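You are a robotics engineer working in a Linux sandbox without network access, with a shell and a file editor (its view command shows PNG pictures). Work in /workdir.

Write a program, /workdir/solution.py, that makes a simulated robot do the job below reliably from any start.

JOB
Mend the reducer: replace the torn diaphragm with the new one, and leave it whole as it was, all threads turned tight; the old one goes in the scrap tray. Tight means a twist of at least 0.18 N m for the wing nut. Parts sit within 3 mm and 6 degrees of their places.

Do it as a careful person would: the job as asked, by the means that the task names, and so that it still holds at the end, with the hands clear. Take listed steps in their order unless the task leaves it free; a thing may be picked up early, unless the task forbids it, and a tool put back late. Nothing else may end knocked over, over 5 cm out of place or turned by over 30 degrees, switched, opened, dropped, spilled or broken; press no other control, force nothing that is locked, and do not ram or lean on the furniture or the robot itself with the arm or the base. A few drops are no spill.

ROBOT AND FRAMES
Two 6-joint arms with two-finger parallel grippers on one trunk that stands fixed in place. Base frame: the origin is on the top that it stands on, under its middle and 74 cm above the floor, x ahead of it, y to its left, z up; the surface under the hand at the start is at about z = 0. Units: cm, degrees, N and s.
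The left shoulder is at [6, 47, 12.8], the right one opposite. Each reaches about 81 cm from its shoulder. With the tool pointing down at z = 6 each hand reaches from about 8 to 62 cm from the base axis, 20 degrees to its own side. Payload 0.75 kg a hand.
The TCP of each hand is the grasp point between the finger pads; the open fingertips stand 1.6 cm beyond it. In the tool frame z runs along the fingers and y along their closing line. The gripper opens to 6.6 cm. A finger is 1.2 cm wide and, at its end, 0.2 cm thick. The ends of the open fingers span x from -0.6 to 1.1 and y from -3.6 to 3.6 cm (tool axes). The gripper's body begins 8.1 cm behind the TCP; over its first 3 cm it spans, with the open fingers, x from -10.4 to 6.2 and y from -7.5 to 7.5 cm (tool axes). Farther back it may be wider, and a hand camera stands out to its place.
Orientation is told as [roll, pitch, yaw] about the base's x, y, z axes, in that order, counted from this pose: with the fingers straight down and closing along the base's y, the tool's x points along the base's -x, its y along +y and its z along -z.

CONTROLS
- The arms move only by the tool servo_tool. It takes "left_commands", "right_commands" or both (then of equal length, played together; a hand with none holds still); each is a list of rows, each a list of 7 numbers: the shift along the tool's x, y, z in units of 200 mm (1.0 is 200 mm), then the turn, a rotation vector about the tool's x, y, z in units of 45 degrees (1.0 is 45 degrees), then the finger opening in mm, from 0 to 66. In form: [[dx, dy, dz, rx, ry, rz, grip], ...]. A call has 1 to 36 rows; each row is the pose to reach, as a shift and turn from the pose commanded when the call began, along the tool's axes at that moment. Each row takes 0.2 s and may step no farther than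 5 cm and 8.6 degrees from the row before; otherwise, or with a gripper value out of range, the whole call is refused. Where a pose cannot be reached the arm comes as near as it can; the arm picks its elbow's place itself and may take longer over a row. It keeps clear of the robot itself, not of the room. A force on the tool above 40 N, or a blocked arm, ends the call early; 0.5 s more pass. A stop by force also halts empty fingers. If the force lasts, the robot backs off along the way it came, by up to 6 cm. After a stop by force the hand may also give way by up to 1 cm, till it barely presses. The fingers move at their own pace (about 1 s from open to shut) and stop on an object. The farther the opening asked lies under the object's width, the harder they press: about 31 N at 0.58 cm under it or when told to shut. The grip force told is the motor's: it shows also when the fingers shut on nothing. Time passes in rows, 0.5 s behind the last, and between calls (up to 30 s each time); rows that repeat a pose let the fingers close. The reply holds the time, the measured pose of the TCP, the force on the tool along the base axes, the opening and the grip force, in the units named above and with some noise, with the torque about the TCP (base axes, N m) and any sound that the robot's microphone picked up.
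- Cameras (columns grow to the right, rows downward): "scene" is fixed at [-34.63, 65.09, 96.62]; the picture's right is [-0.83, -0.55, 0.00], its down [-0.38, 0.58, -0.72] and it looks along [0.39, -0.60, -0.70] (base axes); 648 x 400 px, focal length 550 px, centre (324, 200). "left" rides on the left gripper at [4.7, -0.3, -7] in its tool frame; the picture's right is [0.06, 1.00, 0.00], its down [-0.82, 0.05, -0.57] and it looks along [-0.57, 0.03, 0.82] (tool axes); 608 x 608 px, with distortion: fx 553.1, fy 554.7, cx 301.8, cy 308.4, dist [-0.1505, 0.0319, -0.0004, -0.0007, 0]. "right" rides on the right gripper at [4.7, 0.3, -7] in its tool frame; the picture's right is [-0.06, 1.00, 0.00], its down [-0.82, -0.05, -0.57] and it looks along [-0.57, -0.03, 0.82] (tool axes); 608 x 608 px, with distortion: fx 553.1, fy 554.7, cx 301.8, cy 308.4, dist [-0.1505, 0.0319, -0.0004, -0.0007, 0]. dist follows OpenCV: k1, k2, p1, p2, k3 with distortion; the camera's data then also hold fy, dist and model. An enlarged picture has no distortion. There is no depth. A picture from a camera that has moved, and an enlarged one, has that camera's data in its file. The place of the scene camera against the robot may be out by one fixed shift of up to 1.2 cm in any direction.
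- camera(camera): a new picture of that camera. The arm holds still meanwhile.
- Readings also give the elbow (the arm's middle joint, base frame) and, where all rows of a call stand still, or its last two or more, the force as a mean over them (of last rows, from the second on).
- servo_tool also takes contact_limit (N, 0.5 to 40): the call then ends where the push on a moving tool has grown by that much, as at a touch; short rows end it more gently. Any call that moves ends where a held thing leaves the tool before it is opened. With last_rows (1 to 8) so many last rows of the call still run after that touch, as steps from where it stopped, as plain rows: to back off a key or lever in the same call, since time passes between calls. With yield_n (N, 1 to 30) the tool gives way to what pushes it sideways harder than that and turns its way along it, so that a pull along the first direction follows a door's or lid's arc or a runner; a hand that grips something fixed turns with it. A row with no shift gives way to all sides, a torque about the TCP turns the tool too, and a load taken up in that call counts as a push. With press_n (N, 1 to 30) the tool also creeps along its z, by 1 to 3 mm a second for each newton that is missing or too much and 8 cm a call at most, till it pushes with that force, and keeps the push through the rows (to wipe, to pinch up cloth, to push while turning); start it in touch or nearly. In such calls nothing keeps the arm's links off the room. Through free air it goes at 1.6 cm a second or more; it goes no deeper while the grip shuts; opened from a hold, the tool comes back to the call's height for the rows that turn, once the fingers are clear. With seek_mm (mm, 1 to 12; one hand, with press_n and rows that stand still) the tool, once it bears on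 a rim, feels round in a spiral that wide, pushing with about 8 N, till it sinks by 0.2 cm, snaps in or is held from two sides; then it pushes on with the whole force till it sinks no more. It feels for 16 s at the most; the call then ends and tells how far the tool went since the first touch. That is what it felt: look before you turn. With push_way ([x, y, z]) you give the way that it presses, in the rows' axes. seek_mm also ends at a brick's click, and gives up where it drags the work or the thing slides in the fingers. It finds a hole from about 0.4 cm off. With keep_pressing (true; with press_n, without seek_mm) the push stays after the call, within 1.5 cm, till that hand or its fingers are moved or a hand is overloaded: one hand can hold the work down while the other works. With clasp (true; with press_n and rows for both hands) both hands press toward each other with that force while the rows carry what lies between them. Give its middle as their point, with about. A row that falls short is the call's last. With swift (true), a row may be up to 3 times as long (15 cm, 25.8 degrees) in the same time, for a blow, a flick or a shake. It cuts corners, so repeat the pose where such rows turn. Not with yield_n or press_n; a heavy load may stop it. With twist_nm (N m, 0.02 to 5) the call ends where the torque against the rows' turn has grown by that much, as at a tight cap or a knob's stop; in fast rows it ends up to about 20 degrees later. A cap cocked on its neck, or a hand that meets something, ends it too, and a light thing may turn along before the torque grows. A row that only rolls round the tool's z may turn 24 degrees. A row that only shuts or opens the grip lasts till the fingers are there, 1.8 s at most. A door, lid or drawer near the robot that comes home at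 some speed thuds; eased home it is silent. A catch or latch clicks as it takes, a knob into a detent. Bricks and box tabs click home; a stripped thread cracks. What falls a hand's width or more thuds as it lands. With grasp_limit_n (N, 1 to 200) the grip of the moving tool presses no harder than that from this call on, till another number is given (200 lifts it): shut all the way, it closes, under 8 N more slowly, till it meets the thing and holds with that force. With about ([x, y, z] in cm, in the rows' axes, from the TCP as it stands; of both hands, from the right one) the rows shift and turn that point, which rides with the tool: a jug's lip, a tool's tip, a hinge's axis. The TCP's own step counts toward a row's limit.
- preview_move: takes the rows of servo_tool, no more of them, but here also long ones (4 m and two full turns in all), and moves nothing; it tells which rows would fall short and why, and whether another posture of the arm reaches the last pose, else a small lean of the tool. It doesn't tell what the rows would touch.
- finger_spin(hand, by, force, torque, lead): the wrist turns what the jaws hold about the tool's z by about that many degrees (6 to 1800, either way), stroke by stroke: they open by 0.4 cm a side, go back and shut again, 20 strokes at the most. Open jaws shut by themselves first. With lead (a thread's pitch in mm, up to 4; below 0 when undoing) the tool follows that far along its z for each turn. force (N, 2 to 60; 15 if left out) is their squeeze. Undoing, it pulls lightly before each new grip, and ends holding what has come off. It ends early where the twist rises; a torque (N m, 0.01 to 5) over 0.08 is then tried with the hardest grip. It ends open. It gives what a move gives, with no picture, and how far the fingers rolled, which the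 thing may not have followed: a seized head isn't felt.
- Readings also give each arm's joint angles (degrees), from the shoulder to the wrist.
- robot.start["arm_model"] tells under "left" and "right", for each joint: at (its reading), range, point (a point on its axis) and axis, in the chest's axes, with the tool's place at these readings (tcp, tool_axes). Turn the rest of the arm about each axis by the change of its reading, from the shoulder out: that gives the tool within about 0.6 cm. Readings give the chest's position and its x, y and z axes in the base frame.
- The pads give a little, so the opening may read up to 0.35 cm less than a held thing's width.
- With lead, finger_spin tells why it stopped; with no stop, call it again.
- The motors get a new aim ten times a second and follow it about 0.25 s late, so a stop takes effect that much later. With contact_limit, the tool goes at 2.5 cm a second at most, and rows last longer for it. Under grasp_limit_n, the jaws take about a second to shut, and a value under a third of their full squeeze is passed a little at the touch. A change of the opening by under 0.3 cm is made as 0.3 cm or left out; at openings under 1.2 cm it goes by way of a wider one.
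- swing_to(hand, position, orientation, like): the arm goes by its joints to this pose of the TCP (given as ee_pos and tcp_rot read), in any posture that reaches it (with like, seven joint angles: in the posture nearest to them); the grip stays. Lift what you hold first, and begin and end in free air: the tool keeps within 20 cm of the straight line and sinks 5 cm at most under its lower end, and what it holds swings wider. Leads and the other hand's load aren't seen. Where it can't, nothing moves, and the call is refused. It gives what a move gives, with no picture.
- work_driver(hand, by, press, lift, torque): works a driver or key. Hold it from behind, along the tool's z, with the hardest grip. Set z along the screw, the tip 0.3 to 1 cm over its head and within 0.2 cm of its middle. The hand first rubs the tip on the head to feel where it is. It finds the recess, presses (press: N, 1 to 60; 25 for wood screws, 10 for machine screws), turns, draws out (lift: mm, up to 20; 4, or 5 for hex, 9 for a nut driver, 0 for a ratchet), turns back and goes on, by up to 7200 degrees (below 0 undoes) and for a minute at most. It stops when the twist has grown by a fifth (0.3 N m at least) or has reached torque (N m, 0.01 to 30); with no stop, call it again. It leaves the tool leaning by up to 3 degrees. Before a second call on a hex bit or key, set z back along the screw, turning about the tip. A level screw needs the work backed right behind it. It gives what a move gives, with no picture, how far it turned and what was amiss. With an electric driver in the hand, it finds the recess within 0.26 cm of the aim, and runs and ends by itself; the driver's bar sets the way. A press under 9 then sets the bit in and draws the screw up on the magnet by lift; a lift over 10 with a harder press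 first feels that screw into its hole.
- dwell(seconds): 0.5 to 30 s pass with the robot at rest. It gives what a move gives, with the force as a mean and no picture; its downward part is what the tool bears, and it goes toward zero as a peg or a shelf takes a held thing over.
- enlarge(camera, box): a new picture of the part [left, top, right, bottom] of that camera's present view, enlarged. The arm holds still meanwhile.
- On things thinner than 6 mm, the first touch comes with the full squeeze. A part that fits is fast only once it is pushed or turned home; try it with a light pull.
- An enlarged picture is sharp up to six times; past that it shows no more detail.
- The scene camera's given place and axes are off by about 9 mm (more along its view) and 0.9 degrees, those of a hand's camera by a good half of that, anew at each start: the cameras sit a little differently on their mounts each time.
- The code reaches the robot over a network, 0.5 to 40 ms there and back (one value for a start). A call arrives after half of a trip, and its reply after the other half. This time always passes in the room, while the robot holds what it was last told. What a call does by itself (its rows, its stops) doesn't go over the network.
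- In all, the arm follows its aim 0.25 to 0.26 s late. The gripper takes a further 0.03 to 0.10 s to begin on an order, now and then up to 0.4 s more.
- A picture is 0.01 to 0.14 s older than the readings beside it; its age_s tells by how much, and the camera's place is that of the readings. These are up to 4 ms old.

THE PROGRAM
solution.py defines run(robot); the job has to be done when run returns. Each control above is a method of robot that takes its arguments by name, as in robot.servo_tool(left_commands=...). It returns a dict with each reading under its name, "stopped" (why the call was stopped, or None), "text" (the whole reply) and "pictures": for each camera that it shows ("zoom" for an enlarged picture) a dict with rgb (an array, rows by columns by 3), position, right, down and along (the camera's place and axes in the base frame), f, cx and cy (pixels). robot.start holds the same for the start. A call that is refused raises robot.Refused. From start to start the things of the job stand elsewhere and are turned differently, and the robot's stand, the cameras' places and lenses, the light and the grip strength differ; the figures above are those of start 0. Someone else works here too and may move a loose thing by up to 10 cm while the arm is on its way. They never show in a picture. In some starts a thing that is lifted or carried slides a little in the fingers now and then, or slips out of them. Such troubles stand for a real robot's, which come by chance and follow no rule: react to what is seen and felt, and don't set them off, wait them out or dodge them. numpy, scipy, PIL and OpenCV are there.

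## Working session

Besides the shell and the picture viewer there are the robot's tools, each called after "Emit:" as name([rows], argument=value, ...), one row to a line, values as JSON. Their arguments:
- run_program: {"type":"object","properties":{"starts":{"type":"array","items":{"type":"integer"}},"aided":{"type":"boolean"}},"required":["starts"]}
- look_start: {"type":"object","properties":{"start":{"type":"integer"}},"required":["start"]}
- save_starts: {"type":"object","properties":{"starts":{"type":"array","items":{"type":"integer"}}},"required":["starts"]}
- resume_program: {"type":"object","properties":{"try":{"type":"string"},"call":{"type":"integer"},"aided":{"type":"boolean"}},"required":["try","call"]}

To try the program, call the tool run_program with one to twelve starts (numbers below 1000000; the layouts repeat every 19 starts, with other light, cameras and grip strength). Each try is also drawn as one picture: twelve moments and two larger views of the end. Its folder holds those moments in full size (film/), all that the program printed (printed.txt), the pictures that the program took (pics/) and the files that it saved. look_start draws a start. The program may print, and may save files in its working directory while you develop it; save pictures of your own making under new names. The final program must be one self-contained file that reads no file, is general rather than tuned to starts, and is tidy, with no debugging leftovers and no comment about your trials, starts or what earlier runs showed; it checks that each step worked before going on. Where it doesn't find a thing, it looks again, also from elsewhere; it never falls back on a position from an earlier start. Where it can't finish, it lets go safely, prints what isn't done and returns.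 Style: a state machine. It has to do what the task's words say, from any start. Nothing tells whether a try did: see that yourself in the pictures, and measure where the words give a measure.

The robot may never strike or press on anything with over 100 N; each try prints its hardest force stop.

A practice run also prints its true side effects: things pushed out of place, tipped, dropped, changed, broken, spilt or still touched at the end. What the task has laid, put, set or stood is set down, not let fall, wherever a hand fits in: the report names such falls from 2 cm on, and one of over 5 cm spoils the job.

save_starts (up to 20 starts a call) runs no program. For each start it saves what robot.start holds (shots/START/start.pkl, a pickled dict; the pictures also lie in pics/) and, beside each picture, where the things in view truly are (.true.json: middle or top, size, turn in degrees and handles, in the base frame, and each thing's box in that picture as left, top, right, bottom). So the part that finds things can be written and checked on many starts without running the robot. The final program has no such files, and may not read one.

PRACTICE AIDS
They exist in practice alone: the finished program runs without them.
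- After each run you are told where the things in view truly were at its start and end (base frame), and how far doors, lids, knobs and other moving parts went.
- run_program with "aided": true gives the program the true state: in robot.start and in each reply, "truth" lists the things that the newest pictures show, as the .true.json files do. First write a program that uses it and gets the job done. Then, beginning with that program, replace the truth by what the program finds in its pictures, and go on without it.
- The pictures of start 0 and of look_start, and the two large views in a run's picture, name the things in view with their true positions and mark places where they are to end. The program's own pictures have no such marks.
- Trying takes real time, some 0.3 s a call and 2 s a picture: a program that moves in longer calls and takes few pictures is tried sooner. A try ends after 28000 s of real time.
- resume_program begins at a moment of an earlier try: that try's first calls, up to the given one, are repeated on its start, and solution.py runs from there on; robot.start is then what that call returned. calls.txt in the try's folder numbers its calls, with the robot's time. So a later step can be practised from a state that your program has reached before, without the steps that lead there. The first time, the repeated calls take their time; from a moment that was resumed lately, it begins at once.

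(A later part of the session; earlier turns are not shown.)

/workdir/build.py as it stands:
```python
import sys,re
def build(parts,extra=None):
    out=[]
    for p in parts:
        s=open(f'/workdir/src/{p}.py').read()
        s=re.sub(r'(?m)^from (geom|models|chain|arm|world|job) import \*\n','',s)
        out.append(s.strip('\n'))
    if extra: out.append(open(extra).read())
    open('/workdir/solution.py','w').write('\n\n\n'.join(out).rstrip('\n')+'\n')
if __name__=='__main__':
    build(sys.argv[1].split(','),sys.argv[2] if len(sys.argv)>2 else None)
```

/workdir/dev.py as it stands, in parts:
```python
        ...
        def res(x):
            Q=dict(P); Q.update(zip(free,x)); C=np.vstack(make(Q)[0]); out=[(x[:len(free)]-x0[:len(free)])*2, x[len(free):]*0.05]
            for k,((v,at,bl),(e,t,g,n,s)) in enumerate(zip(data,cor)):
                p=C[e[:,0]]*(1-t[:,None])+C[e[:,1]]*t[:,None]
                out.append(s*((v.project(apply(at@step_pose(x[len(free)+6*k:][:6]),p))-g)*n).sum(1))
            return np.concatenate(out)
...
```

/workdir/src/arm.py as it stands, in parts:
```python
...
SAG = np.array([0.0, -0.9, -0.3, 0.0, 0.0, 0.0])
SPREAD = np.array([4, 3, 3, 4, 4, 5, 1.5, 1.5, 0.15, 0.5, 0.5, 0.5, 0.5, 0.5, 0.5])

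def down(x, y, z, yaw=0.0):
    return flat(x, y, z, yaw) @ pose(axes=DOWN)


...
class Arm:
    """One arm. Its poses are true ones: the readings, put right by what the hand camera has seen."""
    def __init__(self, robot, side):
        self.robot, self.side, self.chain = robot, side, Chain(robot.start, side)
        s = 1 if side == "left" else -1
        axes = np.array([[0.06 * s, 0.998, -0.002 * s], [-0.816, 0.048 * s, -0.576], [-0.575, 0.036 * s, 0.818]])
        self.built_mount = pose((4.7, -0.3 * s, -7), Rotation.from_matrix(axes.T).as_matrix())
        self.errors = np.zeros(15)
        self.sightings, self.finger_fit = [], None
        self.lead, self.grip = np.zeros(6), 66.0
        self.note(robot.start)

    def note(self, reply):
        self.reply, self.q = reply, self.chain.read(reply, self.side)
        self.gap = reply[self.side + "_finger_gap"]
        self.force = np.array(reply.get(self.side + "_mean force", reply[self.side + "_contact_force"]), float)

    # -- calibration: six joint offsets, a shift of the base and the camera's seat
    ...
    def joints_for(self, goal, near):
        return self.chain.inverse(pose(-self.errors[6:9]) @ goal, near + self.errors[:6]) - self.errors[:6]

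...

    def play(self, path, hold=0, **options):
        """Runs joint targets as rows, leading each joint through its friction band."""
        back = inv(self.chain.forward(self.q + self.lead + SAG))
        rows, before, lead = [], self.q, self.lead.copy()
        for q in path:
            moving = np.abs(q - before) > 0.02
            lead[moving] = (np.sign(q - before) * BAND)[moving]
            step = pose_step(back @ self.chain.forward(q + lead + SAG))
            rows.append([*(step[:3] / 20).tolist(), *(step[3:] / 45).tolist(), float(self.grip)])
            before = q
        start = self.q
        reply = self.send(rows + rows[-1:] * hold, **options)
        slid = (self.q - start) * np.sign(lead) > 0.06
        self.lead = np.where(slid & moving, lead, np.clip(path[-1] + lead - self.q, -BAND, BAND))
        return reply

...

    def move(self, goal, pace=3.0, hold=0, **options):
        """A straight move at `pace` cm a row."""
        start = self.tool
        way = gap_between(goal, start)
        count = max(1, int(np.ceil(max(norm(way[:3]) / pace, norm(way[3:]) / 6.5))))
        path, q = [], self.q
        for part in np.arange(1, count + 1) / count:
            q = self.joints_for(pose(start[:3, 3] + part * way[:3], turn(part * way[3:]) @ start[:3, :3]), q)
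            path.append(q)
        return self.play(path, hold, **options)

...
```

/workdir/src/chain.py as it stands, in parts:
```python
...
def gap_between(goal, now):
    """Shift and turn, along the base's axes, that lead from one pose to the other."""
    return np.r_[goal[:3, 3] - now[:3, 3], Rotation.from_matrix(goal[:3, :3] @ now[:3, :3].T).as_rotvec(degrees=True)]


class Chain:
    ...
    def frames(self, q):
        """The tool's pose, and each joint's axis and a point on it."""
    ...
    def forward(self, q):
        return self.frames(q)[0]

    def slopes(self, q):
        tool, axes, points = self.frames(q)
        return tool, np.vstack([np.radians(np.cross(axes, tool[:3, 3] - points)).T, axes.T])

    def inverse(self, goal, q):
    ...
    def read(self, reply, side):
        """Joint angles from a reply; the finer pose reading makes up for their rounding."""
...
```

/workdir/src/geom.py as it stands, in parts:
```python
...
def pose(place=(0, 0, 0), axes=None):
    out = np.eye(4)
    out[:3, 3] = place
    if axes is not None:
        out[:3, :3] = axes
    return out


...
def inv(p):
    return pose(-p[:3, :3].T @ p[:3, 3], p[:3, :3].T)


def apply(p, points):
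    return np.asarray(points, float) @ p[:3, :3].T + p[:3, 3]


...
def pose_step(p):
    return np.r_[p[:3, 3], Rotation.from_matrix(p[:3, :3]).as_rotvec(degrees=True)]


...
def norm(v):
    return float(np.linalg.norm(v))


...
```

```bash
cd /workdir && cat > t9.py <<'EOF'
from dev import *
from chain import *
np.set_printoptions(suppress=True,linewidth=200,precision=2)
for s in (0,3,12):
    st=pickle.load(open(f'shots/{s}/start.pkl','rb')); L=pickle.load(open(f'runs/014_start{s}/log.pkl','rb'))
    for side in ('left','right'):
        if s==12 and side=='left': continue
        ch=Chain(st,side); D=[]
        for sd,C,q,r in L:
            if sd!=side: continue
            qc=ch.inverse(C,q); J=ch.slopes(q)[1].copy(); J[:3]*=180/np.pi/100
            F=np.array(r.get(side+'_mean force',r[side+'_contact_force'])); T=np.array(r[side+'_wrist_torque'])
            D.append(np.r_[qc-q,-J.T@np.r_[F,T],q])
        D=np.array(D)
        for k,rg in enumerate((slice(2,28),slice(30,56),slice(58,84))):
            d=D[rg]; out=[]
            for j in range(6):
                p=np.polyfit(d[:,j],d[:,6+j],1); res=(d[:,6+j]-np.polyval(p,d[:,j]))/p[0]
                out.append('k%.2f e%.2f t[%.2f %.2f]'%(p[0],res.std(),np.percentile(d[:,6+j],10),np.percentile(d[:,6+j],90)))
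            print(s,side,k,' | '.join(out))
        if s==0 and side=='left': print(D[58:84,:12])
EOF
python3 t9.py
```

```text
0 left 0 k0.25 e0.49 t[-0.16 0.19] | k0.26 e1.59 t[-0.82 0.56] | k2.92 e0.30 t[-2.07 2.03] | k0.17 e0.86 t[-0.19 0.15] | k0.82 e1.03 t[-1.07 1.42] | k0.02 e1.25 t[-0.03 0.02]
0 left 1 k0.25 e0.68 t[-0.17 0.23] | k0.26 e2.10 t[-0.96 0.64] | k3.62 e0.30 t[-2.27 2.29] | k0.19 e0.75 t[-0.20 0.16] | k1.36 e0.74 t[-1.26 1.62] | k0.03 e0.96 t[-0.04 0.03]
0 left 2 k0.95 e0.18 t[-0.27 0.26] | k-0.54 e0.96 t[-1.11 0.42] | k4.21 e0.54 t[-3.18 3.18] | k0.13 e0.73 t[-0.15 0.12] | k-2.82 e0.63 t[-1.96 2.30] | k0.05 e0.47 t[-0.03 0.03]
[[-0.28 -2.19  1.    0.26 -1.05  0.03 -0.26  0.44  3.04 -0.14  2.15  0.01]
 [-0.08 -0.09 -0.1   0.39 -0.45 -0.18  0.28 -1.11 -3.    0.1  -1.82 -0.  ]
 [ 0.04 -1.79  0.2   0.33 -0.49  0.15  0.25  0.28  3.05  0.16  2.19  0.02]
 [ 0.02 -1.72  0.12  0.34 -0.47  0.19  0.12  0.36  3.16  0.07  2.26  0.01]
 [-0.32  0.14 -0.11  0.29 -0.46 -0.42 -0.11 -1.01 -3.19 -0.07 -2.13 -0.03]
 [-0.16 -2.46  1.06  0.44 -0.87 -0.12 -0.22  0.4   3.27 -0.08  2.43  0.02]
 [-0.19 -2.05  0.69  0.42 -0.67  0.17 -0.47  0.23  3.27 -0.18  2.35  0.03]
 [ 0.07  0.05 -0.18  0.44 -0.14  0.25  0.23 -0.96 -2.95  0.05 -1.77 -0.  ]
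 [ 0.04 -0.01 -0.08  0.45 -0.12  0.24  0.19 -1.01 -3.1   0.02 -1.85 -0.  ]
 [ 0.14 -0.05  0.23  0.39 -0.65 -0.18  0.27 -1.06 -3.21  0.14 -1.98 -0.02]
 [-0.13  0.    0.66  0.28 -0.92 -0.42 -0.2   1.4   0.87 -0.15 -0.17 -0.03]
 [ 0.23 -1.74  0.38  0.15 -0.66  0.46 -0.12  0.4   2.56 -0.07  1.78  0.03]
 [ 0.03 -1.92  0.39  0.19 -0.54  0.15 -0.17  0.24  3.17 -0.15  2.31 -0.01]
 [ 0.06 -1.85  0.32  0.18 -0.52  0.16 -0.05  0.34  3.13 -0.07  2.23  0.01]
 [-0.01 -0.24  0.29  0.37 -0.57  0.15 -0.02 -1.08 -3.02 -0.02 -1.83  0.04]
 [-0.07 -0.31  0.47  0.44 -0.45 -0.32  0.09 -1.13 -3.17 -0.01 -1.94  0.03]
 [-0.25 -0.08  0.26  0.35 -0.45 -0.39 -0.37 -1.11 -3.29 -0.11 -2.11 -0.  ]
 [ 0.14 -2.34  1.23  0.22 -1.09 -0.13  0.35  0.11  3.    0.09  2.23 -0.03]
 [ 0.11 -2.3   1.18  0.23 -1.1  -0.15  0.18  0.39  3.19  0.03  2.28 -0.02]
 [-0.07 -0.53  0.62  0.21 -1.04 -0.33 -0.12 -1.1  -2.63 -0.07 -1.46 -0.02]
 [-0.1  -0.07  0.59  0.25 -1.17  0.11  0.06 -0.3  -1.95  0.04 -1.47  0.05]
 [ 0.12 -1.83  0.38  0.37 -0.62 -0.11  0.25  0.24  3.    0.14  2.16 -0.04]
 [-0.16  0.43 -0.4   0.4  -0.26 -0.29 -0.28 -1.16 -2.83 -0.12 -1.64  0.02]
 [-0.13  0.42 -0.33  0.37 -0.25 -0.28 -0.2  -1.05 -2.93 -0.14 -1.79 -0.04]
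 [ 0.   -1.21  0.71  0.34 -0.76  0.01  0.03  0.61  2.4  -0.03  1.8  -0.02]
 [-0.37 -1.77  0.76  0.44 -1.23 -0.49 -0.15  0.25  3.17 -0.12  2.29  0.  ]]
0 right 0 k0.37 e0.33 t[-0.18 0.18] | k0.17 e2.64 t[-0.61 0.64] | k3.70 e0.30 t[-2.37 2.29] | k0.65 e0.20 t[-0.22 0.18] | k-0.21 e4.44 t[-0.79 1.54] | k0.04 e0.79 t[-0.04 0.04]
0 right 1 k0.24 e0.59 t[-0.18 0.20] | k0.47 e1.39 t[-1.14 0.76] | k3.93 e0.22 t[-2.24 2.67] | k0.14 e0.89 t[-0.13 0.19] | k0.84 e1.11 t[-1.14 1.79] | k0.04 e0.96 t[-0.04 0.06]
0 right 2 k0.51 e0.26 t[-0.21 0.24] | k-0.57 e1.38 t[-1.26 0.75] | k4.68 e0.48 t[-3.55 3.67] | k0.17 e0.57 t[-0.12 0.14] | k-1.99 e1.04 t[-2.36 2.63] | k0.07 e0.41 t[-0.04 0.05]
3 left 0 k0.09 e1.25 t[-0.15 0.14] | k0.24 e1.60 t[-0.94 0.04] | k3.14 e0.35 t[-2.14 2.06] | k0.17 e0.65 t[-0.13 0.14] | k0.63 e1.37 t[-1.14 1.33] | k-0.01 e3.56 t[-0.04 0.02]
3 left 1 k0.13 e1.08 t[-0.16 0.20] | k0.06 e8.64 t[-0.71 0.67] | k3.95 e0.24 t[-2.37 2.39] | k-0.14 e0.66 t[-0.10 0.10] | k1.05 e1.00 t[-1.30 1.64] | k0.04 e0.57 t[-0.04 0.03]
3 left 2 k0.71 e0.16 t[-0.19 0.21] | k-0.56 e0.92 t[-1.18 0.46] | k3.88 e0.56 t[-3.18 3.32] | k0.14 e0.70 t[-0.12 0.13] | k-2.72 e0.70 t[-2.10 2.46] | k0.09 e0.29 t[-0.03 0.04]
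3 right 0 k0.21 e0.65 t[-0.19 0.18] | k0.25 e1.66 t[-0.90 0.50] | k2.92 e0.34 t[-2.19 2.19] | k0.43 e0.32 t[-0.17 0.16] | k-0.02 e44.77 t[-0.92 1.09] | k0.03 e0.88 t[-0.04 0.03]
3 right 1 k0.20 e0.71 t[-0.17 0.18] | k0.55 e1.02 t[-1.08 0.69] | k2.64 e0.30 t[-1.63 2.39] | k-0.16 e0.62 t[-0.12 0.15] | k0.16 e4.99 t[-0.88 1.47] | k0.02 e1.36 t[-0.04 0.02]
3 right 2 k0.63 e0.16 t[-0.19 0.19] | k-0.46 e1.16 t[-1.10 0.51] | k5.23 e0.31 t[-3.33 3.46] | k-0.02 e3.08 t[-0.13 0.06] | k-4.03 e0.40 t[-2.13 2.53] | k0.06 e0.45 t[-0.04 0.04]
12 right 0 k0.59 e0.16 t[-0.22 0.17] | k0.21 e2.34 t[-0.70 0.65] | k4.56 e0.13 t[-2.31 2.28] | k0.06 e3.31 t[-0.26 0.21] | k-0.24 e3.47 t[-0.82 1.16] | k0.04 e0.57 t[-0.03 0.04]
12 right 1 k0.32 e0.42 t[-0.13 0.24] | k0.57 e1.15 t[-1.13 0.75] | k3.88 e0.15 t[-2.13 2.52] | k0.17 e0.84 t[-0.16 0.23] | k0.34 e2.42 t[-0.94 1.59] | k0.05 e0.64 t[-0.06 0.03]
12 right 2 k0.71 e0.14 t[-0.24 0.20] | k-0.75 e0.80 t[-1.33 0.78] | k6.81 e0.21 t[-3.57 3.67] | k0.16 e0.58 t[-0.13 0.09] | k-4.45 e0.42 t[-2.24 2.62] | k0.07 e0.33 t[-0.04 0.04]
```

```bash
cd /workdir && cat > t9.py <<'EOF'
from dev import *
from chain import *
np.set_printoptions(suppress=True,linewidth=200,precision=2)
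for s in (0,3):
    st=pickle.load(open(f'shots/{s}/start.pkl','rb')); L=pickle.load(open(f'runs/014_start{s}/log.pkl','rb'))
    for side in ('left',):
        ch=Chain(st,side); D=[];W=[];Q=[]
        for sd,C,q,r in L:
            if sd!=side: continue
            qc=ch.inverse(C,q)
            F=np.array(r.get(side+'_mean force',r[side+'_contact_force'])); T=np.array(r[side+'_wrist_torque'])
            W.append(np.r_[F,T]); D.append(qc-q); Q.append(q)
        D=np.array(D);W=np.array(W)
        for k,rg in enumerate((slice(2,28),slice(30,56),slice(58,84))):
            d=D[rg]; w=W[rg]; q=np.mean(Q[rg],0); tool,J=ch.slopes(q); J=J.copy(); J[:3]*=180/np.pi/100
            A=np.linalg.lstsq(np.c_[d,np.ones(len(d))],w,rcond=None)[0]
            print(s,side,k,'q',q,'res',(w-np.c_[d,np.ones(len(d))]@A).std(0)); 
            if s==0: print(A[:6]); print('J^-T'); print(np.linalg.inv(J))
        if s==0: print(np.c_[D,W][58:84])
EOF
python3 t9.py
```

```text
0 left 0 q [ 62.49 -26.87 109.71   0.06  97.14  61.79] res [0.82 1.14 1.7  0.11 0.07 0.02]
[[ 2.36 -0.34  2.96  0.16  0.06  0.04]
 [-1.63  3.87  0.24  0.09  0.03 -0.01]
 [ 1.22 -2.07  6.4   0.06  0.02 -0.01]
 [-3.59  9.14 -4.6   0.35 -0.02 -0.04]
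 [-1.63  3.52 -4.83 -0.58 -0.31 -0.02]
 [-1.06 -0.19 -0.4   0.04 -0.02 -0.04]]
J^-T
[[-4.12 -2.15  0.    0.43 -0.82  0.  ]
 [ 1.52 -2.91  0.41  0.58  0.3  -0.  ]
 [-1.1   2.1  -3.66 -0.42 -0.22  0.  ]
 [ 0.    0.    0.   -0.47  0.89 -0.  ]
 [-0.42  0.81  3.25  0.73  0.38 -0.  ]
 [-4.12 -2.15  0.    0.37 -0.71  1.  ]]
0 left 1 q [ 59.9  -19.39 137.86   0.03  61.56  59.91] res [1.19 1.99 0.71 0.07 0.04 0.03]
[[ 2.08  2.44 -1.38 -0.08 -0.05  0.06]
 [-1.35  2.36  4.3   0.16  0.07 -0.01]
 [ 4.49 -7.04  6.41  0.06  0.04 -0.03]
 [ 2.12 -2.93  3.03  0.08  0.05 -0.1 ]
 [ 2.73 -4.24  2.31 -0.33 -0.17 -0.02]
 [-1.31 -1.29  0.79  0.03 -0.01 -0.06]]
J^-T
[[-3.93 -2.28  0.    0.45 -0.78 -0.  ]
 [ 1.8  -3.1  -1.94  0.62  0.36 -0.  ]
 [-1.5   2.59 -2.17 -0.52 -0.3   0.  ]
 [-0.   -0.   -0.   -0.57  0.98  0.  ]
 [-0.29  0.51  4.11  0.76  0.44 -0.  ]
 [-3.93 -2.28  0.    0.73 -1.25  1.  ]]
0 left 2 q [79.32 25.04 70.2   0.05 84.79 79.34] res [0.53 3.12 1.36 0.11 0.04 0.02]
[[ 2.16  1.53 -0.97 -0.04 -0.09  0.08]
 [-2.14 11.56 -1.66 -0.21 -0.02 -0.01]
 [-1.46  7.49 -0.26 -0.21  0.03 -0.01]
 [ 2.01  2.51 -2.87 -0.22 -0.16 -0.05]
 [-1.56  6.15 -1.41 -0.25  0.01  0.02]
 [ 0.   -0.04  0.98  0.    0.04 -0.09]]
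J^-T
[[-2.05 -0.39  0.    0.08 -0.41 -0.  ]
 [ 0.7  -3.73 -0.35  0.75  0.14 -0.  ]
 [-1.13  5.99 -2.79 -1.2  -0.23  0.  ]
 [-0.    0.   -0.   -0.19  0.99  0.  ]
 [ 0.43 -2.26  3.14  1.43  0.27 -0.  ]
 [-2.05 -0.39  0.    0.1  -0.5   1.  ]]
[[ -0.28  -2.19   1.     0.26  -1.05   0.03   1.82 -11.75   1.6    0.2    0.08  -0.01]
 [ -0.08  -0.09  -0.1    0.39  -0.45  -0.18  -1.43  10.06  -3.16  -0.21  -0.03   0.  ]
 [  0.04  -1.79   0.2    0.33  -0.49   0.15   2.64 -12.     1.51   0.26   0.    -0.02]
 [  0.02  -1.72   0.12   0.34  -0.47   0.19   2.38 -12.24   1.62   0.23   0.02  -0.01]
 [ -0.32   0.14  -0.11   0.29  -0.46  -0.42  -2.55  11.52  -3.19  -0.23  -0.03   0.03]
 [ -0.16  -2.46   1.06   0.44  -0.87  -0.12   2.29 -12.92   1.69   0.18   0.04  -0.02]
 [ -0.19  -2.05   0.69   0.42  -0.67   0.17   1.86 -12.83   1.47   0.23   0.05  -0.03]
 [  0.07   0.05  -0.18   0.44  -0.14   0.25  -1.33   9.94  -2.91  -0.24   0.     0.  ]
 [  0.04  -0.01  -0.08   0.45  -0.12   0.24  -1.52  10.51  -3.11  -0.28   0.     0.  ]
 [  0.14  -0.05   0.23   0.39  -0.65  -0.18  -1.44  11.02  -3.3   -0.22  -0.07   0.02]
 [ -0.13   0.     0.66   0.28  -0.92  -0.42  -0.39  -0.5    3.45   0.24   0.1    0.03]
 [  0.23  -1.74   0.38   0.15  -0.66   0.46   1.64  -9.84   1.57   0.2    0.07  -0.03]
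 [  0.03  -1.92   0.39   0.19  -0.54   0.15   2.04 -12.66   1.52   0.23   0.12   0.01]
 [  0.06  -1.85   0.32   0.18  -0.52   0.16   2.24 -12.17   1.71   0.23   0.1   -0.01]
 [ -0.01  -0.24   0.29   0.37  -0.57   0.15  -1.73   9.99  -3.06  -0.2   -0.01  -0.04]
 [ -0.07  -0.31   0.47   0.44  -0.45  -0.32  -1.63  10.71  -3.36  -0.23   0.02  -0.03]
 [ -0.25  -0.08   0.26   0.35  -0.45  -0.39  -2.83  11.38  -3.35  -0.22  -0.08   0.  ]
 [  0.14  -2.34   1.23   0.22  -1.09  -0.13   2.82 -12.11   1.06   0.23   0.08   0.03]
 [  0.11  -2.3    1.18   0.23  -1.1   -0.15   2.48 -12.15   1.55   0.18   0.06   0.02]
 [ -0.07  -0.53   0.62   0.21  -1.04  -0.33  -1.91   8.29  -3.29  -0.24  -0.04   0.02]
 [ -0.1   -0.07   0.59   0.25  -1.17   0.11  -1.32   7.34  -0.91  -0.02   0.01  -0.05]
 [  0.12  -1.83   0.38   0.37  -0.62  -0.11   2.67 -11.85   1.38   0.27  -0.01   0.04]
 [ -0.16   0.43  -0.4    0.4   -0.26  -0.29  -2.28   9.01  -3.49  -0.22  -0.03  -0.02]
 [ -0.13   0.42  -0.33   0.37  -0.25  -0.28  -2.4    9.75  -3.32  -0.23  -0.01   0.04]
 [  0.    -1.21   0.71   0.34  -0.76   0.01   1.46  -8.13   1.38  -0.15   0.     0.02]
 [ -0.37  -1.77   0.76   0.44  -1.23  -0.49   1.95 -12.52   1.21   0.22   0.1    0.  ]]
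3 left 0 q [ 62.48 -26.91 109.76   0.05  97.17  61.72] res [1.09 1.75 2.17 0.12 0.07 0.02]
3 left 1 q [ 59.89 -19.39 137.85   0.04  61.57  59.94] res [1.05 1.68 0.7  0.07 0.06 0.02]
3 left 2 q [79.33 24.93 70.41  0.05 84.73 79.32] res [0.54 2.46 1.17 0.11 0.04 0.02]
```

```bash
cd /workdir && cat > t9.py <<'EOF'
from dev import *
from chain import *
np.set_printoptions(suppress=True,linewidth=200,precision=2)
for s,side in ((0,'left'),(0,'right'),(3,'left'),(3,'right'),(12,'right')):
    st=pickle.load(open(f'shots/{s}/start.pkl','rb')); L=pickle.load(open(f'runs/014_start{s}/log.pkl','rb'))
    ch=Chain(st,side); W=[];Q=[]
    for sd,C,q,r in L:
        if sd!=side: continue
        W.append(np.r_[r.get(side+'_mean force',r[side+'_contact_force']),r[side+'_wrist_torque']]); Q.append(q)
    W=np.array(W);Q=np.array(Q); dQ=np.diff(Q,axis=0,prepend=Q[:1])
    for d in (0,10,15,20,25):
      out=[]
      for k,rg in enumerate((range(2,28),range(30,56),range(58,84))):
        tau=[]
        for i in rg:
            tool,ax,pt=ch.frames(Q[i]); p=apply(tool,(0,0,-d))
            tau.append(-(np.cross(ax,p-pt)@W[i,:3]/100+ax@W[i,3:]))
        tau=np.array(tau); dq=dQ[list(rg)]
        for j in range(3):
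            up=tau[dq[:,j]>0.3,j]; dn=tau[dq[:,j]<-0.3,j]
            out.append('%5.2f %5.2f ~%.2f'%(up.mean(),dn.mean(),np.r_[up-up.mean(),dn-dn.mean()].std())+(' ||' if j==2 else ' |'))
      print(s,side[0],'%2d'%d,' '.join(out))
EOF
python3 t9.py
```

```text
0 l  0  0.15 -0.11 ~0.06 | -0.10 -0.30 ~0.36 |  1.79 -1.69 ~0.49 ||  0.19 -0.14 ~0.04 | -0.02 -0.10 ~0.53 |  1.57 -1.81 ~0.70 ||  0.15 -0.22 ~0.14 | -0.66  0.25 ~0.62 |  2.99 -3.03 ~0.24 ||
0 l 10  0.15 -0.11 ~0.06 |  0.27 -0.73 ~0.19 |  1.32 -1.41 ~0.25 ||  0.19 -0.14 ~0.04 |  0.31 -0.67 ~0.26 |  1.21 -1.45 ~0.37 ||  0.15 -0.22 ~0.14 |  0.25 -1.01 ~0.34 |  1.81 -1.99 ~0.12 ||
0 l 15  0.15 -0.11 ~0.06 |  0.45 -0.95 ~0.12 |  1.08 -1.27 ~0.13 ||  0.19 -0.14 ~0.04 |  0.47 -0.96 ~0.14 |  1.02 -1.27 ~0.20 ||  0.14 -0.22 ~0.14 |  0.71 -1.64 ~0.21 |  1.22 -1.47 ~0.07 ||
0 l 20  0.15 -0.11 ~0.06 |  0.64 -1.16 ~0.09 |  0.85 -1.13 ~0.03 ||  0.19 -0.14 ~0.04 |  0.64 -1.24 ~0.08 |  0.84 -1.09 ~0.06 ||  0.14 -0.22 ~0.14 |  1.16 -2.27 ~0.11 |  0.63 -0.95 ~0.06 ||
0 l 25  0.15 -0.11 ~0.06 |  0.82 -1.38 ~0.14 |  0.62 -0.98 ~0.12 ||  0.19 -0.14 ~0.04 |  0.80 -1.53 ~0.18 |  0.66 -0.90 ~0.15 ||  0.14 -0.22 ~0.14 |  1.62 -2.90 ~0.16 |  0.04 -0.43 ~0.10 ||
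0 r  0  0.14 -0.14 ~0.05 |  0.01  0.01 ~0.38 |  1.88 -2.09 ~0.55 ||  0.15 -0.16 ~0.06 |  0.25 -0.57 ~0.65 |  1.84 -1.53 ~0.70 ||  0.22 -0.17 ~0.06 | -0.85  0.45 ~0.70 |  3.14 -3.37 ~0.72 ||
0 r 10  0.14 -0.14 ~0.05 |  0.33 -0.64 ~0.23 |  1.44 -1.70 ~0.29 ||  0.15 -0.16 ~0.06 |  0.46 -0.92 ~0.33 |  1.43 -1.42 ~0.37 ||  0.22 -0.17 ~0.06 |  0.18 -0.93 ~0.35 |  1.99 -2.23 ~0.36 ||
0 r 15  0.14 -0.14 ~0.05 |  0.49 -0.96 ~0.16 |  1.23 -1.51 ~0.17 ||  0.15 -0.16 ~0.06 |  0.57 -1.09 ~0.18 |  1.23 -1.37 ~0.20 ||  0.22 -0.17 ~0.06 |  0.70 -1.62 ~0.19 |  1.42 -1.66 ~0.19 ||
0 r 20  0.14 -0.14 ~0.05 |  0.64 -1.29 ~0.12 |  1.01 -1.32 ~0.10 ||  0.15 -0.16 ~0.06 |  0.68 -1.27 ~0.08 |  1.03 -1.31 ~0.05 ||  0.22 -0.17 ~0.06 |  1.22 -2.31 ~0.11 |  0.84 -1.09 ~0.09 ||
0 r 25  0.14 -0.14 ~0.05 |  0.80 -1.62 ~0.14 |  0.79 -1.13 ~0.17 ||  0.15 -0.16 ~0.06 |  0.78 -1.44 ~0.19 |  0.82 -1.26 ~0.15 ||  0.22 -0.17 ~0.06 |  1.74 -3.00 ~0.24 |  0.26 -0.52 ~0.22 ||
3 l  0  0.09 -0.11 ~0.06 | -0.08 -0.36 ~0.42 |  1.74 -1.54 ~0.54 ||  0.14 -0.14 ~0.05 |  0.03 -0.08 ~0.56 |  1.71 -2.05 ~0.66 ||  0.18 -0.08 ~0.09 | -0.73  0.33 ~0.52 |  3.28 -3.00 ~0.20 ||
3 l 10  0.09 -0.11 ~0.06 |  0.26 -0.79 ~0.21 |  1.30 -1.35 ~0.26 ||  0.14 -0.14 ~0.05 |  0.34 -0.65 ~0.26 |  1.30 -1.60 ~0.35 ||  0.18 -0.08 ~0.09 |  0.18 -0.96 ~0.28 |  1.99 -2.00 ~0.13 ||
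3 l 15  0.09 -0.11 ~0.06 |  0.43 -1.00 ~0.12 |  1.07 -1.26 ~0.14 ||  0.14 -0.14 ~0.05 |  0.50 -0.93 ~0.12 |  1.10 -1.37 ~0.20 ||  0.18 -0.08 ~0.09 |  0.64 -1.61 ~0.16 |  1.35 -1.50 ~0.10 ||
3 l 20  0.09 -0.11 ~0.06 |  0.60 -1.22 ~0.08 |  0.85 -1.17 ~0.07 ||  0.14 -0.14 ~0.05 |  0.65 -1.21 ~0.05 |  0.89 -1.15 ~0.07 ||  0.19 -0.08 ~0.09 |  1.09 -2.26 ~0.10 |  0.71 -1.00 ~0.08 ||
3 l 25  0.09 -0.11 ~0.06 |  0.77 -1.43 ~0.16 |  0.63 -1.08 ~0.18 ||  0.14 -0.14 ~0.05 |  0.80 -1.50 ~0.19 |  0.69 -0.92 ~0.14 ||  0.19 -0.08 ~0.09 |  1.55 -2.90 ~0.16 |  0.06 -0.50 ~0.09 ||
3 r  0  0.14 -0.14 ~0.04 | -0.02 -0.37 ~0.40 |  1.85 -1.74 ~0.58 ||  0.14 -0.13 ~0.03 |  0.58 -0.47 ~0.46 |  1.73 -1.20 ~0.75 ||  0.08 -0.15 ~0.10 | -0.70  0.31 ~0.58 |  3.11 -3.07 ~0.58 ||
3 r 10  0.14 -0.15 ~0.04 |  0.38 -0.88 ~0.20 |  1.37 -1.43 ~0.29 ||  0.14 -0.13 ~0.03 |  0.67 -0.94 ~0.24 |  1.30 -1.18 ~0.40 ||  0.07 -0.15 ~0.10 |  0.28 -1.06 ~0.28 |  1.91 -2.01 ~0.28 ||
3 r 15  0.14 -0.15 ~0.04 |  0.57 -1.13 ~0.11 |  1.14 -1.28 ~0.14 ||  0.14 -0.13 ~0.03 |  0.71 -1.17 ~0.14 |  1.08 -1.17 ~0.22 ||  0.07 -0.15 ~0.10 |  0.77 -1.74 ~0.15 |  1.31 -1.47 ~0.14 ||
3 r 20  0.14 -0.15 ~0.04 |  0.77 -1.39 ~0.07 |  0.90 -1.13 ~0.05 ||  0.14 -0.13 ~0.03 |  0.75 -1.41 ~0.09 |  0.86 -1.16 ~0.07 ||  0.07 -0.14 ~0.10 |  1.25 -2.43 ~0.11 |  0.70 -0.94 ~0.06 ||
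3 r 25  0.14 -0.15 ~0.04 |  0.97 -1.64 ~0.15 |  0.67 -0.98 ~0.17 ||  0.14 -0.13 ~0.03 |  0.79 -1.64 ~0.14 |  0.65 -1.15 ~0.16 ||  0.07 -0.14 ~0.10 |  1.74 -3.11 ~0.23 |  0.10 -0.41 ~0.19 ||
12 r  0  0.14 -0.17 ~0.05 |  0.02 -0.27 ~0.51 |  1.75 -2.05 ~0.51 ||  0.19 -0.14 ~0.04 |  0.41 -0.44 ~0.64 |  1.99 -1.71 ~0.63 ||  0.17 -0.14 ~0.08 | -0.92  0.61 ~0.64 |  3.37 -3.56 ~0.48 ||
12 r 10  0.14 -0.17 ~0.05 |  0.31 -0.71 ~0.26 |  1.40 -1.67 ~0.26 ||  0.19 -0.14 ~0.04 |  0.50 -0.78 ~0.32 |  1.50 -1.54 ~0.33 ||  0.17 -0.14 ~0.08 |  0.11 -0.75 ~0.30 |  2.13 -2.34 ~0.24 ||
12 r 15  0.14 -0.17 ~0.05 |  0.45 -0.93 ~0.15 |  1.22 -1.49 ~0.14 ||  0.19 -0.14 ~0.04 |  0.54 -0.94 ~0.16 |  1.26 -1.45 ~0.19 ||  0.17 -0.14 ~0.08 |  0.63 -1.43 ~0.15 |  1.52 -1.73 ~0.13 ||
12 r 20  0.14 -0.17 ~0.05 |  0.59 -1.15 ~0.10 |  1.04 -1.30 ~0.06 ||  0.19 -0.14 ~0.04 |  0.59 -1.11 ~0.06 |  1.02 -1.37 ~0.07 ||  0.17 -0.14 ~0.08 |  1.15 -2.10 ~0.12 |  0.90 -1.12 ~0.07 ||
12 r 25  0.14 -0.17 ~0.05 |  0.73 -1.37 ~0.17 |  0.86 -1.11 ~0.15 ||  0.19 -0.14 ~0.04 |  0.64 -1.28 ~0.18 |  0.78 -1.28 ~0.13 ||  0.17 -0.13 ~0.08 |  1.66 -2.78 ~0.26 |  0.28 -0.50 ~0.15 ||
```

```bash
cd /workdir && cat > t9.py <<'EOF'
from dev import *
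from chain import *
np.set_printoptions(suppress=True,linewidth=200,precision=2)
R=[]
for s,side in ((0,'left'),(0,'right'),(3,'left'),(3,'right'),(12,'right')):
    st=pickle.load(open(f'shots/{s}/start.pkl','rb')); L=pickle.load(open(f'runs/014_start{s}/log.pkl','rb'))
    ch=Chain(st,side); W=[];Q=[];D=[];G=[]
    for sd,C,q,r in L:
        if sd!=side: continue
        w=np.r_[r.get(side+'_mean force',r[side+'_contact_force']),r[side+'_wrist_torque']]; Q.append(q); D.append(ch.inverse(C,q)-q)
        tool,ax,pt=ch.frames(q); p=pt[4]
        W.append(-(np.cross(ax,p-pt)@w[:3]/100+ax@w[3:]))
        out=np.cross(ax[1],[0,0,1]); out*=np.sign(out@(p-pt[1]))
        G.append([out@(pt[2]-pt[1]),out@(p-pt[2])])
    W=np.array(W);Q=np.array(Q);D=np.array(D);G=np.array(G); dQ=np.diff(Q,axis=0,prepend=Q[:1])
    for k,rg in enumerate((slice(2,28),slice(30,56),slice(58,84))):
        out=[]
        for j in range(6):
            p=np.polyfit(W[rg,j],D[rg,j],1); e=(D[rg,j]-np.polyval(p,W[rg,j])).std()
            up=W[rg,j][dQ[rg,j]>0.3]; dn=W[rg,j][dQ[rg,j]<-0.3]
            out.append('%.2f~%.2f (%.2f %.2f)'%(p[0],e,np.median(up) if len(up) else np.nan,np.median(dn) if len(dn) else np.nan))
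        print(s,side[0],G[rg].mean(0),' | '.join(out))
    # relaxation: still calls
    if s==0 and side=='left':
        for i in range(58,84): print(dQ[i],W[i])
    R.append((W,dQ,G))
for j in (0,1,2):
  for sg in (1,-1):
    X=[];Y=[]
    for W,dQ,G in R:
        m=sg*dQ[:,j]>0.3; X.append(np.c_[np.ones(m.sum()),G[m]]); Y.append(W[m,j])
    X=np.vstack(X);Y=np.concatenate(Y); c=np.linalg.lstsq(X,Y,rcond=None)[0]; print(j,sg,c*[1,100,100],(Y-X@c).std())
EOF
python3 t9.py 2>/dev/null
```

```text
0 l [-8.25 29.76] 1.38~0.29 (0.15 -0.13) | 0.72~0.25 (0.63 -1.19) | 0.41~0.24 (0.84 -1.12) | 1.27~0.13 (0.04 -0.02) | 0.66~0.16 (0.23 -0.23) | 4.83~0.36 (0.01 -0.01)
0 l [-4.35 26.37] 0.42~0.22 (0.21 -0.14) | 0.74~0.25 (0.64 -1.25) | 0.31~0.24 (0.84 -1.09) | 0.85~0.15 (-0.01 -0.03) | 0.99~0.18 (0.23 -0.25) | 3.82~0.34 (0.02 -0.02)
0 l [18.09 29.87] 0.45~0.11 (0.23 -0.22) | 0.61~0.25 (1.17 -2.27) | 0.36~0.34 (0.63 -0.96) | 0.54~0.09 (0.05 -0.01) | 0.69~0.27 (0.23 -0.24) | 4.64~0.22 (0.02 -0.02)
[-1.17 -0.15  3.3   0.19 -2.19  4.2 ] [-0.27 -1.93  0.68 -0.04 -0.21  0.01]
[ 0.13  0.   -2.2  -0.37  0.48 -8.47] [ 0.27  0.93 -0.97 -0.01  0.21 -0.  ]
[ 1.41 -1.09  3.01  0.35 -0.55  4.79] [ 0.24 -2.17  0.6   0.05 -0.26  0.02]
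[ 0.02 -0.08  0.08 -0.01 -0.02 -0.04] [ 0.12 -2.13  0.67  0.02 -0.23  0.01]
[-1.31  3.49 -8.33 -0.16  3.45 -9.29] [-0.11  1.35 -0.82 -0.02  0.23 -0.03]
[-0.72 -1.95  5.35 -0.05 -1.57  0.59] [-0.22 -2.21  0.66 -0.   -0.18  0.02]
[-0.61 -3.61  5.86  0.11 -3.5   3.34] [-0.47 -2.35  0.69  0.   -0.24  0.03]
[ 2.09  1.51 -2.87 -0.16  0.63  6.8 ] [ 0.23  1.05 -0.94 -0.04  0.24 -0.  ]
[ 0.03  0.06 -0.1  -0.01 -0.01  0.01] [ 0.18  1.12 -0.97 -0.05  0.28 -0.  ]
[ 0.08  0.84 -2.63  0.27  3.05 -7.02] [ 0.28  1.15 -0.99  0.03  0.23 -0.02]
[-0.37  0.52  0.2  -0.12 -0.68 -2.03] [-0.2   1.32  0.79 -0.06 -0.25 -0.03]
[-0.01 -0.03  1.21  0.11 -1.01  2.84] [-0.13 -1.59  0.57 -0.03 -0.21  0.03]
[-0.21 -1.43  1.58 -0.17 -0.55  0.  ] [-0.17 -2.32  0.61 -0.08 -0.25 -0.01]
[-0.03 -0.07  0.08  0.01 -0.02 -0.01] [-0.05 -2.14  0.66 -0.05 -0.24  0.01]
[ 0.88  1.27 -2.23 -0.09  0.22  2.49] [-0.03  0.95 -0.99 -0.02  0.2   0.04]
[ 0.07  0.33 -1.44  0.05  1.58  0.08] [ 0.08  1.03 -1.01 -0.06  0.22  0.03]
[-0.46  1.58 -2.68  0.15  1.33 -0.98] [-0.36  1.22 -0.95  0.04  0.23  0.  ]
[ 0.29 -2.51  6.56 -0.02 -2.92 -4.16] [ 0.34 -2.36  0.53 -0.04 -0.24 -0.03]
[ 0.03 -0.05  0.04 -0.01  0.01  0.02] [ 0.17 -2.08  0.72 -0.03 -0.19 -0.02]
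[-0.97 -0.01 -2.83 -0.01  1.28 -1.93] [-0.12  0.6  -0.92 -0.01  0.24 -0.02]
[-0.98  1.29 -0.02 -0.07 -1.2   5.11] [ 0.06  1.19 -0.46 -0.01  0.02  0.05]
[ 1.4  -1.03  2.44  0.01 -0.31 -0.4 ] [ 0.25 -2.18  0.58  0.05 -0.26 -0.04]
[-0.34 -0.01 -3.95  0.01  2.13 -1.32] [-0.27  0.71 -0.96 -0.01  0.22  0.02]
[-0.03  0.01 -0.07  0.02 -0.01 -0.02] [-0.2   0.97 -0.91 -0.04  0.23 -0.04]
[ 0.85 -0.03  1.71  0.05 -0.27  1.12] [ 0.03 -1.04  0.75 -0.03  0.15 -0.02]
[-0.11 -0.1   3.54 -0.19 -2.7  -2.1 ] [-0.14 -2.27  0.65 -0.06 -0.23  0.  ]
0 r [-8.29 29.79] 0.90~0.19 (0.14 -0.13) | 0.70~0.19 (0.68 -1.28) | 0.33~0.25 (1.02 -1.32) | 0.22~0.10 (nan -0.06) | 0.81~0.18 (0.26 -0.25) | 3.43~0.28 (0.02 -0.03)
0 r [-4.36 26.46] 0.71~0.24 (0.16 -0.16) | 0.75~0.21 (0.66 -1.28) | 0.35~0.14 (1.04 -1.31) | 0.77~0.10 (nan nan) | 0.99~0.30 (0.25 -0.24) | 2.13~0.26 (0.02 -0.00)
0 r [18.09 29.88] 0.85~0.17 (0.20 -0.17) | 0.63~0.21 (1.18 -2.33) | 0.41~0.32 (0.83 -1.08) | 0.70~0.10 (nan -0.07) | 0.81~0.27 (0.25 -0.23) | 5.89~0.26 (0.03 -0.03)
3 l [-8.27 29.76] 0.58~0.29 (0.10 -0.10) | 0.66~0.23 (0.59 -1.19) | 0.33~0.25 (0.85 -1.19) | 0.30~0.11 (0.07 -0.02) | 0.64~0.17 (0.21 -0.21) | -1.02~0.30 (0.00 -0.02)
3 l [-4.35 26.36] 0.67~0.32 (0.12 -0.15) | 0.78~0.28 (0.66 -1.22) | 0.40~0.17 (0.91 -1.15) | 0.01~0.15 (0.05 -0.06) | 1.67~0.23 (0.20 -0.20) | 9.22~0.35 (0.02 -0.01)
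3 l [18.04 29.85] 0.72~0.11 (0.21 -0.09) | 0.66~0.27 (1.13 -2.27) | 0.45~0.38 (0.71 -0.99) | 0.83~0.09 (nan nan) | 0.52~0.27 (0.18 -0.19) | 4.01~0.17 (0.01 -0.02)
3 r [-8.26 29.8 ] 0.44~0.20 (0.14 -0.14) | 0.65~0.24 (0.76 -1.39) | 0.45~0.21 (0.91 -1.14) | 1.38~0.10 (nan nan) | 1.06~0.14 (0.25 -0.24) | 2.51~0.24 (0.01 -0.03)
3 r [-4.35 26.45] 0.32~0.18 (0.14 -0.12) | 0.69~0.24 (0.79 -1.40) | 0.39~0.23 (0.88 -1.16) | 0.37~0.09 (0.04 -0.05) | 0.82~0.28 (0.25 -0.22) | 1.72~0.24 (-0.01 -0.00)
3 r [18.14 29.89] 0.82~0.12 (0.06 -0.16) | 0.68~0.16 (1.26 -2.41) | 0.53~0.28 (0.71 -0.95) | -0.08~0.11 (0.06 nan) | 1.00~0.26 (0.27 -0.24) | 4.79~0.24 (0.03 -0.03)
12 r [-8.29 29.79] 1.17~0.13 (0.14 -0.19) | 0.65~0.11 (0.58 -1.14) | 0.34~0.10 (1.06 -1.30) | 0.46~0.11 (0.08 -0.11) | 0.87~0.11 (0.22 -0.23) | 4.29~0.25 (0.03 -0.01)
12 r [-4.39 26.49] 0.86~0.22 (0.18 -0.12) | 0.79~0.13 (0.59 -1.10) | 0.37~0.10 (1.04 -1.39) | 0.92~0.17 (0.05 -0.06) | 0.92~0.11 (0.22 -0.23) | 4.95~0.31 (0.02 -0.03)
12 r [18.11 29.9 ] 0.88~0.11 (0.21 -0.13) | 0.65~0.13 (1.13 -2.08) | 0.41~0.20 (0.92 -1.13) | 0.90~0.08 (nan nan) | 0.85~0.19 (0.22 -0.23) | 5.43~0.20 (0.02 -0.02)
0 1 [ 0.38  0.06 -0.84] 0.08114934200942574
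0 -1 [-0.16 -0.05  0.05] 0.07504260028356963
1 1 [0.26 1.78 1.75] 0.23636830458303
1 -1 [-0.35 -3.96 -4.05] 0.1349070654533627
2 1 [ 0.99 -0.71 -0.35] 0.12119275832871168
2 -1 [-1.25  0.69  0.28] 0.12168620643876171
```

```bash
cd /workdir && python3 - <<'EOF'
s=open('src/arm.py').read()
a=s.index('BAND ='); b=s.index('SPREAD =')
s=s[:a]+'''GIVE = np.array([0.8, 0.67, 0.39, 0.8, 0.85, 4.5])       # degrees that a joint yields to 1 N m
TRUST = np.array([0.3, 0.8, 0.9, 0.2, 0.7, 0.3])         # weight of a torque reading against its forecast
SAG = np.array([0.0, -0.6, -0.2, 0.0, 0.0, 0.0])
'''+s[b:]
s=s.replace('''        self.lead, self.grip = np.zeros(6), 66.0
''','''        self.torque, self.drag, self.grip = np.zeros(6), np.zeros((2, 6)), 66.0
''')
s=s.replace('''    def note(self, reply):
        self.reply, self.q = reply, self.chain.read(reply, self.side)
        self.gap = reply[self.side + "_finger_gap"]
        self.force = np.array(reply.get(self.side + "_mean force", reply[self.side + "_contact_force"]), float)
''','''    def note(self, reply, aim=None):
        """Takes in a reply; `aim` holds the joint angles that the motors should now be striving for."""
        self.reply, self.q = reply, self.chain.read(reply, self.side)
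        self.gap = reply[self.side + "_finger_gap"]
        self.force = np.array(reply.get(self.side + "_mean force", reply[self.side + "_contact_force"]), float)
        _, axes, points = self.chain.frames(self.q)
        torque = -np.cross(axes, points[4] - points) @ self.force / 100 - axes @ reply[self.side + "_wrist_torque"]
        sure = aim is not None and not reply["stopped"]
        self.torque = torque + sure * (1 - TRUST) * ((aim - self.q) / GIVE - torque) if sure else torque
''')
a=s.index('    def play('); b=s.index('    def move(')
s=s[:a]+'''    def friction(self, q):
        """The torques at which each joint starts to slide backward and forward."""
        points = self.chain.frames(q)[2]
        reach = norm((points[4] - points[1])[:2]) / 100
        return self.drag + [[-0.16, -0.35 - 4.0 * reach, -1.15, -0.05, -0.23, -0.02],
                            [0.16, 0.26 + 1.8 * reach, 0.88, 0.05, 0.23, 0.02]]

    def play(self, path, hold=0, relax=False, **options):
        """Runs joint targets as rows, leading each joint through its friction."""
        start, before, torque, aims = self.q, self.q, self.torque, []
        for q in path:
            low, high = self.friction(q)
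            way = np.sign(q - before) * (np.abs(q - before) > 0.02)
            torque = np.select([way < 0, way > 0], [low, high], (low + high) / 2)
            aims.append(q + GIVE * torque)
            before = q
        aims += aims[-1:] * hold + [path[-1] + GIVE * (low + high) / 2] * relax
        back = inv(self.chain.forward(start + GIVE * self.torque + SAG))
        steps = [pose_step(back @ self.chain.forward(aim + SAG)) for aim in aims]
        self.send([[*(step[:3] / 20).tolist(), *(step[3:] / 45).tolist(), self.grip] for step in steps], aims[-1], **options)
        if not relax and not self.reply["stopped"]:
            slid = (np.abs(self.q - start) > 0.3) & (np.abs(self.q - path[-1]) < 0.35)
            slip = np.clip(self.torque - self.friction(self.q)[(way > 0) * 1, range(6)], -0.3, 0.3)
            self.drag += 0.4 * slid * slip * [way < 0, way > 0] * [0, 1, 1, 0, 0.5, 0]
        return self.reply

    def send(self, rows, aim=None, **options):
        self.note(self.robot.servo_tool(**{self.side + "_commands": rows}, **options), aim)
        return self.reply

'''+s[b:]
open('src/arm.py','w').write(s)
EOF
cat > e1.py <<'EOF'
def run(robot):
    rng=np.random.default_rng(1)
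    a=Arm(robot,'left'); Arm(robot,'right').move(down(18,-35,28))
    a.move(down(16,30,28))
    def full(G,gain=1.0,**o): a.play([a.q+gain*(a.joints_for(G,a.q)-a.q)],**o)
    def wrist(G,**o):
        e=gap_between(G,a.tool)
        if abs(e[2])>0.08 or norm(e[:2])>0.2 or norm(e[3:])>0.8: return full(G,**o)
        d=np.zeros(6); d[3:5]=np.linalg.lstsq(a.chain.slopes(a.q)[1][:2,3:5],e[:2],rcond=None)[0]; a.play([a.q+d],**o)
    V=dict(h2=lambda G:full(G,hold=2),h2g7=lambda G:full(G,0.7,hold=2),h1r=lambda G:full(G,hold=1,relax=True),h3r=lambda G:full(G,hold=3,relax=True),w2=lambda G:wrist(G,hold=2),w2r=lambda G:wrist(G,hold=2,relax=True))
    for n,f in V.items():
        E=[];D=[]
        for c in ((14.5,3,15),(20,28,15),(22,-3,15)):
            a.move(down(*c))
            for k in range(3):
                G=down(*(np.array(c)+rng.normal(size=3)*0.5)); a.move(pose((0,0,2))@G); a.move(G,pace=1,hold=2)
                e=[]
                for i in range(5):
                    e.append(gap_between(G,a.tool)[:3]); 
                    if i<4: f(G)
                E.append(e); p=a.tool[:3,3]; a.note(robot.dwell(seconds=3)); D.append(norm(a.tool[:3,3]-p))
        E=np.array(E)*10
        print(n,'xy',np.sqrt((E[...,:2]**2).sum(2).mean(0)),'z',np.sqrt((E[...,2]**2).mean(0)),'zmean',E[...,2].mean(0),'creep %.2f'%(10*np.mean(D)))
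    print(a.drag)
EOF
cat xlib.py e1.py > tmp/x.py; python3 build.py geom,models,chain,arm tmp/x.py
```

```text
(no output)
```

Emit:
run_program(starts=[0,7])

```text
start 0: the program crashed; ended at 83 s after 55 calls; force stops 0; side effects: none; picture: runs/015_start0/film.png
truly, at the start (base frame, cm): new diaphragm middle [22.4, 20.3, 1.1], turned 78.0 degrees; reducer cover middle [14.5, 4.0, 7.1], turned -90.0 degrees; wing nut middle [14.5, 10.6, 6.5], turned -90.0 degrees; wing nut middle [14.5, -2.6, 6.5], turned -90.0 degrees; scrap top [14.5, -27.0, 0.4], turned -90.0 degrees; leaflet middle [43.0, -0.9, 13.3], turned -89.0 degrees; scrap tray middle [14.5, -27.0, 1.4], turned -90.0 degrees
truly, at the end (base frame, cm): new diaphragm middle [22.4, 20.3, 1.1], turned 78.0 degrees; reducer cover middle [14.5, 4.0, 7.1], turned -90.0 degrees; wing nut middle [14.5, 10.6, 6.5], turned -90.0 degrees; wing nut middle [14.5, -2.6, 6.5], turned -90.0 degrees; scrap top [14.5, -27.0, 0.4], turned -90.0 degrees; leaflet middle [43.0, -0.9, 13.3], turned -89.0 degrees; scrap tray middle [14.5, -27.0, 1.4], turned -90.0 degrees
Traceback (most recent call last):
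  File "solution.py", line 578, in run
    G=down(*(np.array(c)+rng.normal(size=3)*0.5)); a.move(pose((0,0,2))@G); a.move(G,pace=1,hold=2)
                                                   ~~~~~~^^^^^^^^^^^^^^^^^
  File "solution.py", line 513, in move
    return self.play(path, hold, **options)
           ~~~~~~~~~^^^^^^^^^^^^^^^^^^^^^^^
  File "solution.py", line 493, in play
    self.send([[*(step[:3] / 20).tolist(), *(step[3:] / 45).tolist(), self.grip] for step in steps], aims[-1], **options)
    ~~~~~~~~~^^^^^^^^^^^^^^^^^^^^^^^^^^^^^^^^^^^^^^^^^^^^^^^^^^^^^^^^^^^^^^^^^^^^^^^^^^^^^^^^^^^^^^^^^^^^^^^^^^^^^^^^^^^^
  File "solution.py", line 501, in send
    self.note(self.robot.servo_tool(**{self.side + "_commands": rows}, **options), aim)
              ~~~~~~~~~~~~~~~~~~~~~^^^^^^^^^^^^^^^^^^^^^^^^^^^^^^^^^^^^^^^^^^^^^^
Refused: row 1 steps farther than a row can; nothing moved

start 7: the program ran to its end; ended at 612 s after 398 calls; force stops 0; side effects: none; picture: runs/015_start7/film.png
truly, at the start (base frame, cm): new diaphragm middle [15.2, 23.0, 1.1], turned 162.0 degrees; reducer cover middle [14.5, 4.0, 7.1], turned -90.0 degrees; wing nut middle [14.5, 10.6, 6.5], turned -90.0 degrees; wing nut middle [14.5, -2.6, 6.5], turned -90.0 degrees; scrap top [14.5, -27.0, 0.4], turned -90.0 degrees; leaflet middle [46.3, 9.2, 13.3], turned -96.0 degrees; scrap tray middle [14.5, -27.0, 1.4], turned -90.0 degrees
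truly, at the end (base frame, cm): new diaphragm middle [15.2, 23.0, 1.1], turned 162.0 degrees; reducer cover middle [14.5, 4.0, 7.1], turned -90.0 degrees; wing nut middle [14.5, 10.6, 6.5], turned -90.0 degrees; wing nut middle [14.5, -2.6, 6.5], turned -90.0 degrees; scrap top [14.5, -27.0, 0.4], turned -90.0 degrees; leaflet middle [46.3, 9.2, 13.3], turned -96.0 degrees; scrap tray middle [14.5, -27.0, 1.4], turned -90.0 degrees
h2 xy [1.37 1.2  1.   1.05 0.84] z [1.82 1.56 0.93 1.1  1.11] zmean [-1.16 -0.31 -0.02  0.19 -0.45] creep 0.91
h2g7 xy [1.35 1.12 1.63 0.87 0.89] z [2.45 0.93 0.8  0.74 0.86] zmean [-1.35 -0.27 -0.18 -0.06 -0.54] creep 0.86
h1r xy [1.51 0.97 1.23 0.8  0.69] z [2.08 1.42 1.19 1.38 1.38] zmean [-1.13  0.25  0.01  0.22  0.14] creep 0.45
h3r xy [1.14 0.92 0.67 0.84 1.01] z [1.96 1.08 0.51 1.48 1.8 ] zmean [-1.22  0.66  0.04 -0.41  1.08] creep 0.44
w2 xy [1.6  0.92 1.13 1.03 1.01] z [1.87 1.29 2.14 1.57 1.28] zmean [-1.    0.79 -0.79  0.65 -0.  ] creep 0.62
w2r xy [1.05 0.84 0.74 0.51 0.67] z [1.93 1.66 0.69 1.09 0.95] zmean [-0.93  0.63 -0.06 -0.3  -0.1 ] creep 0.49
[[ 0.    0.08 -0.01  0.   -0.02  0.  ]
 [ 0.    0.13  0.04  0.   -0.04  0.  ]]
```

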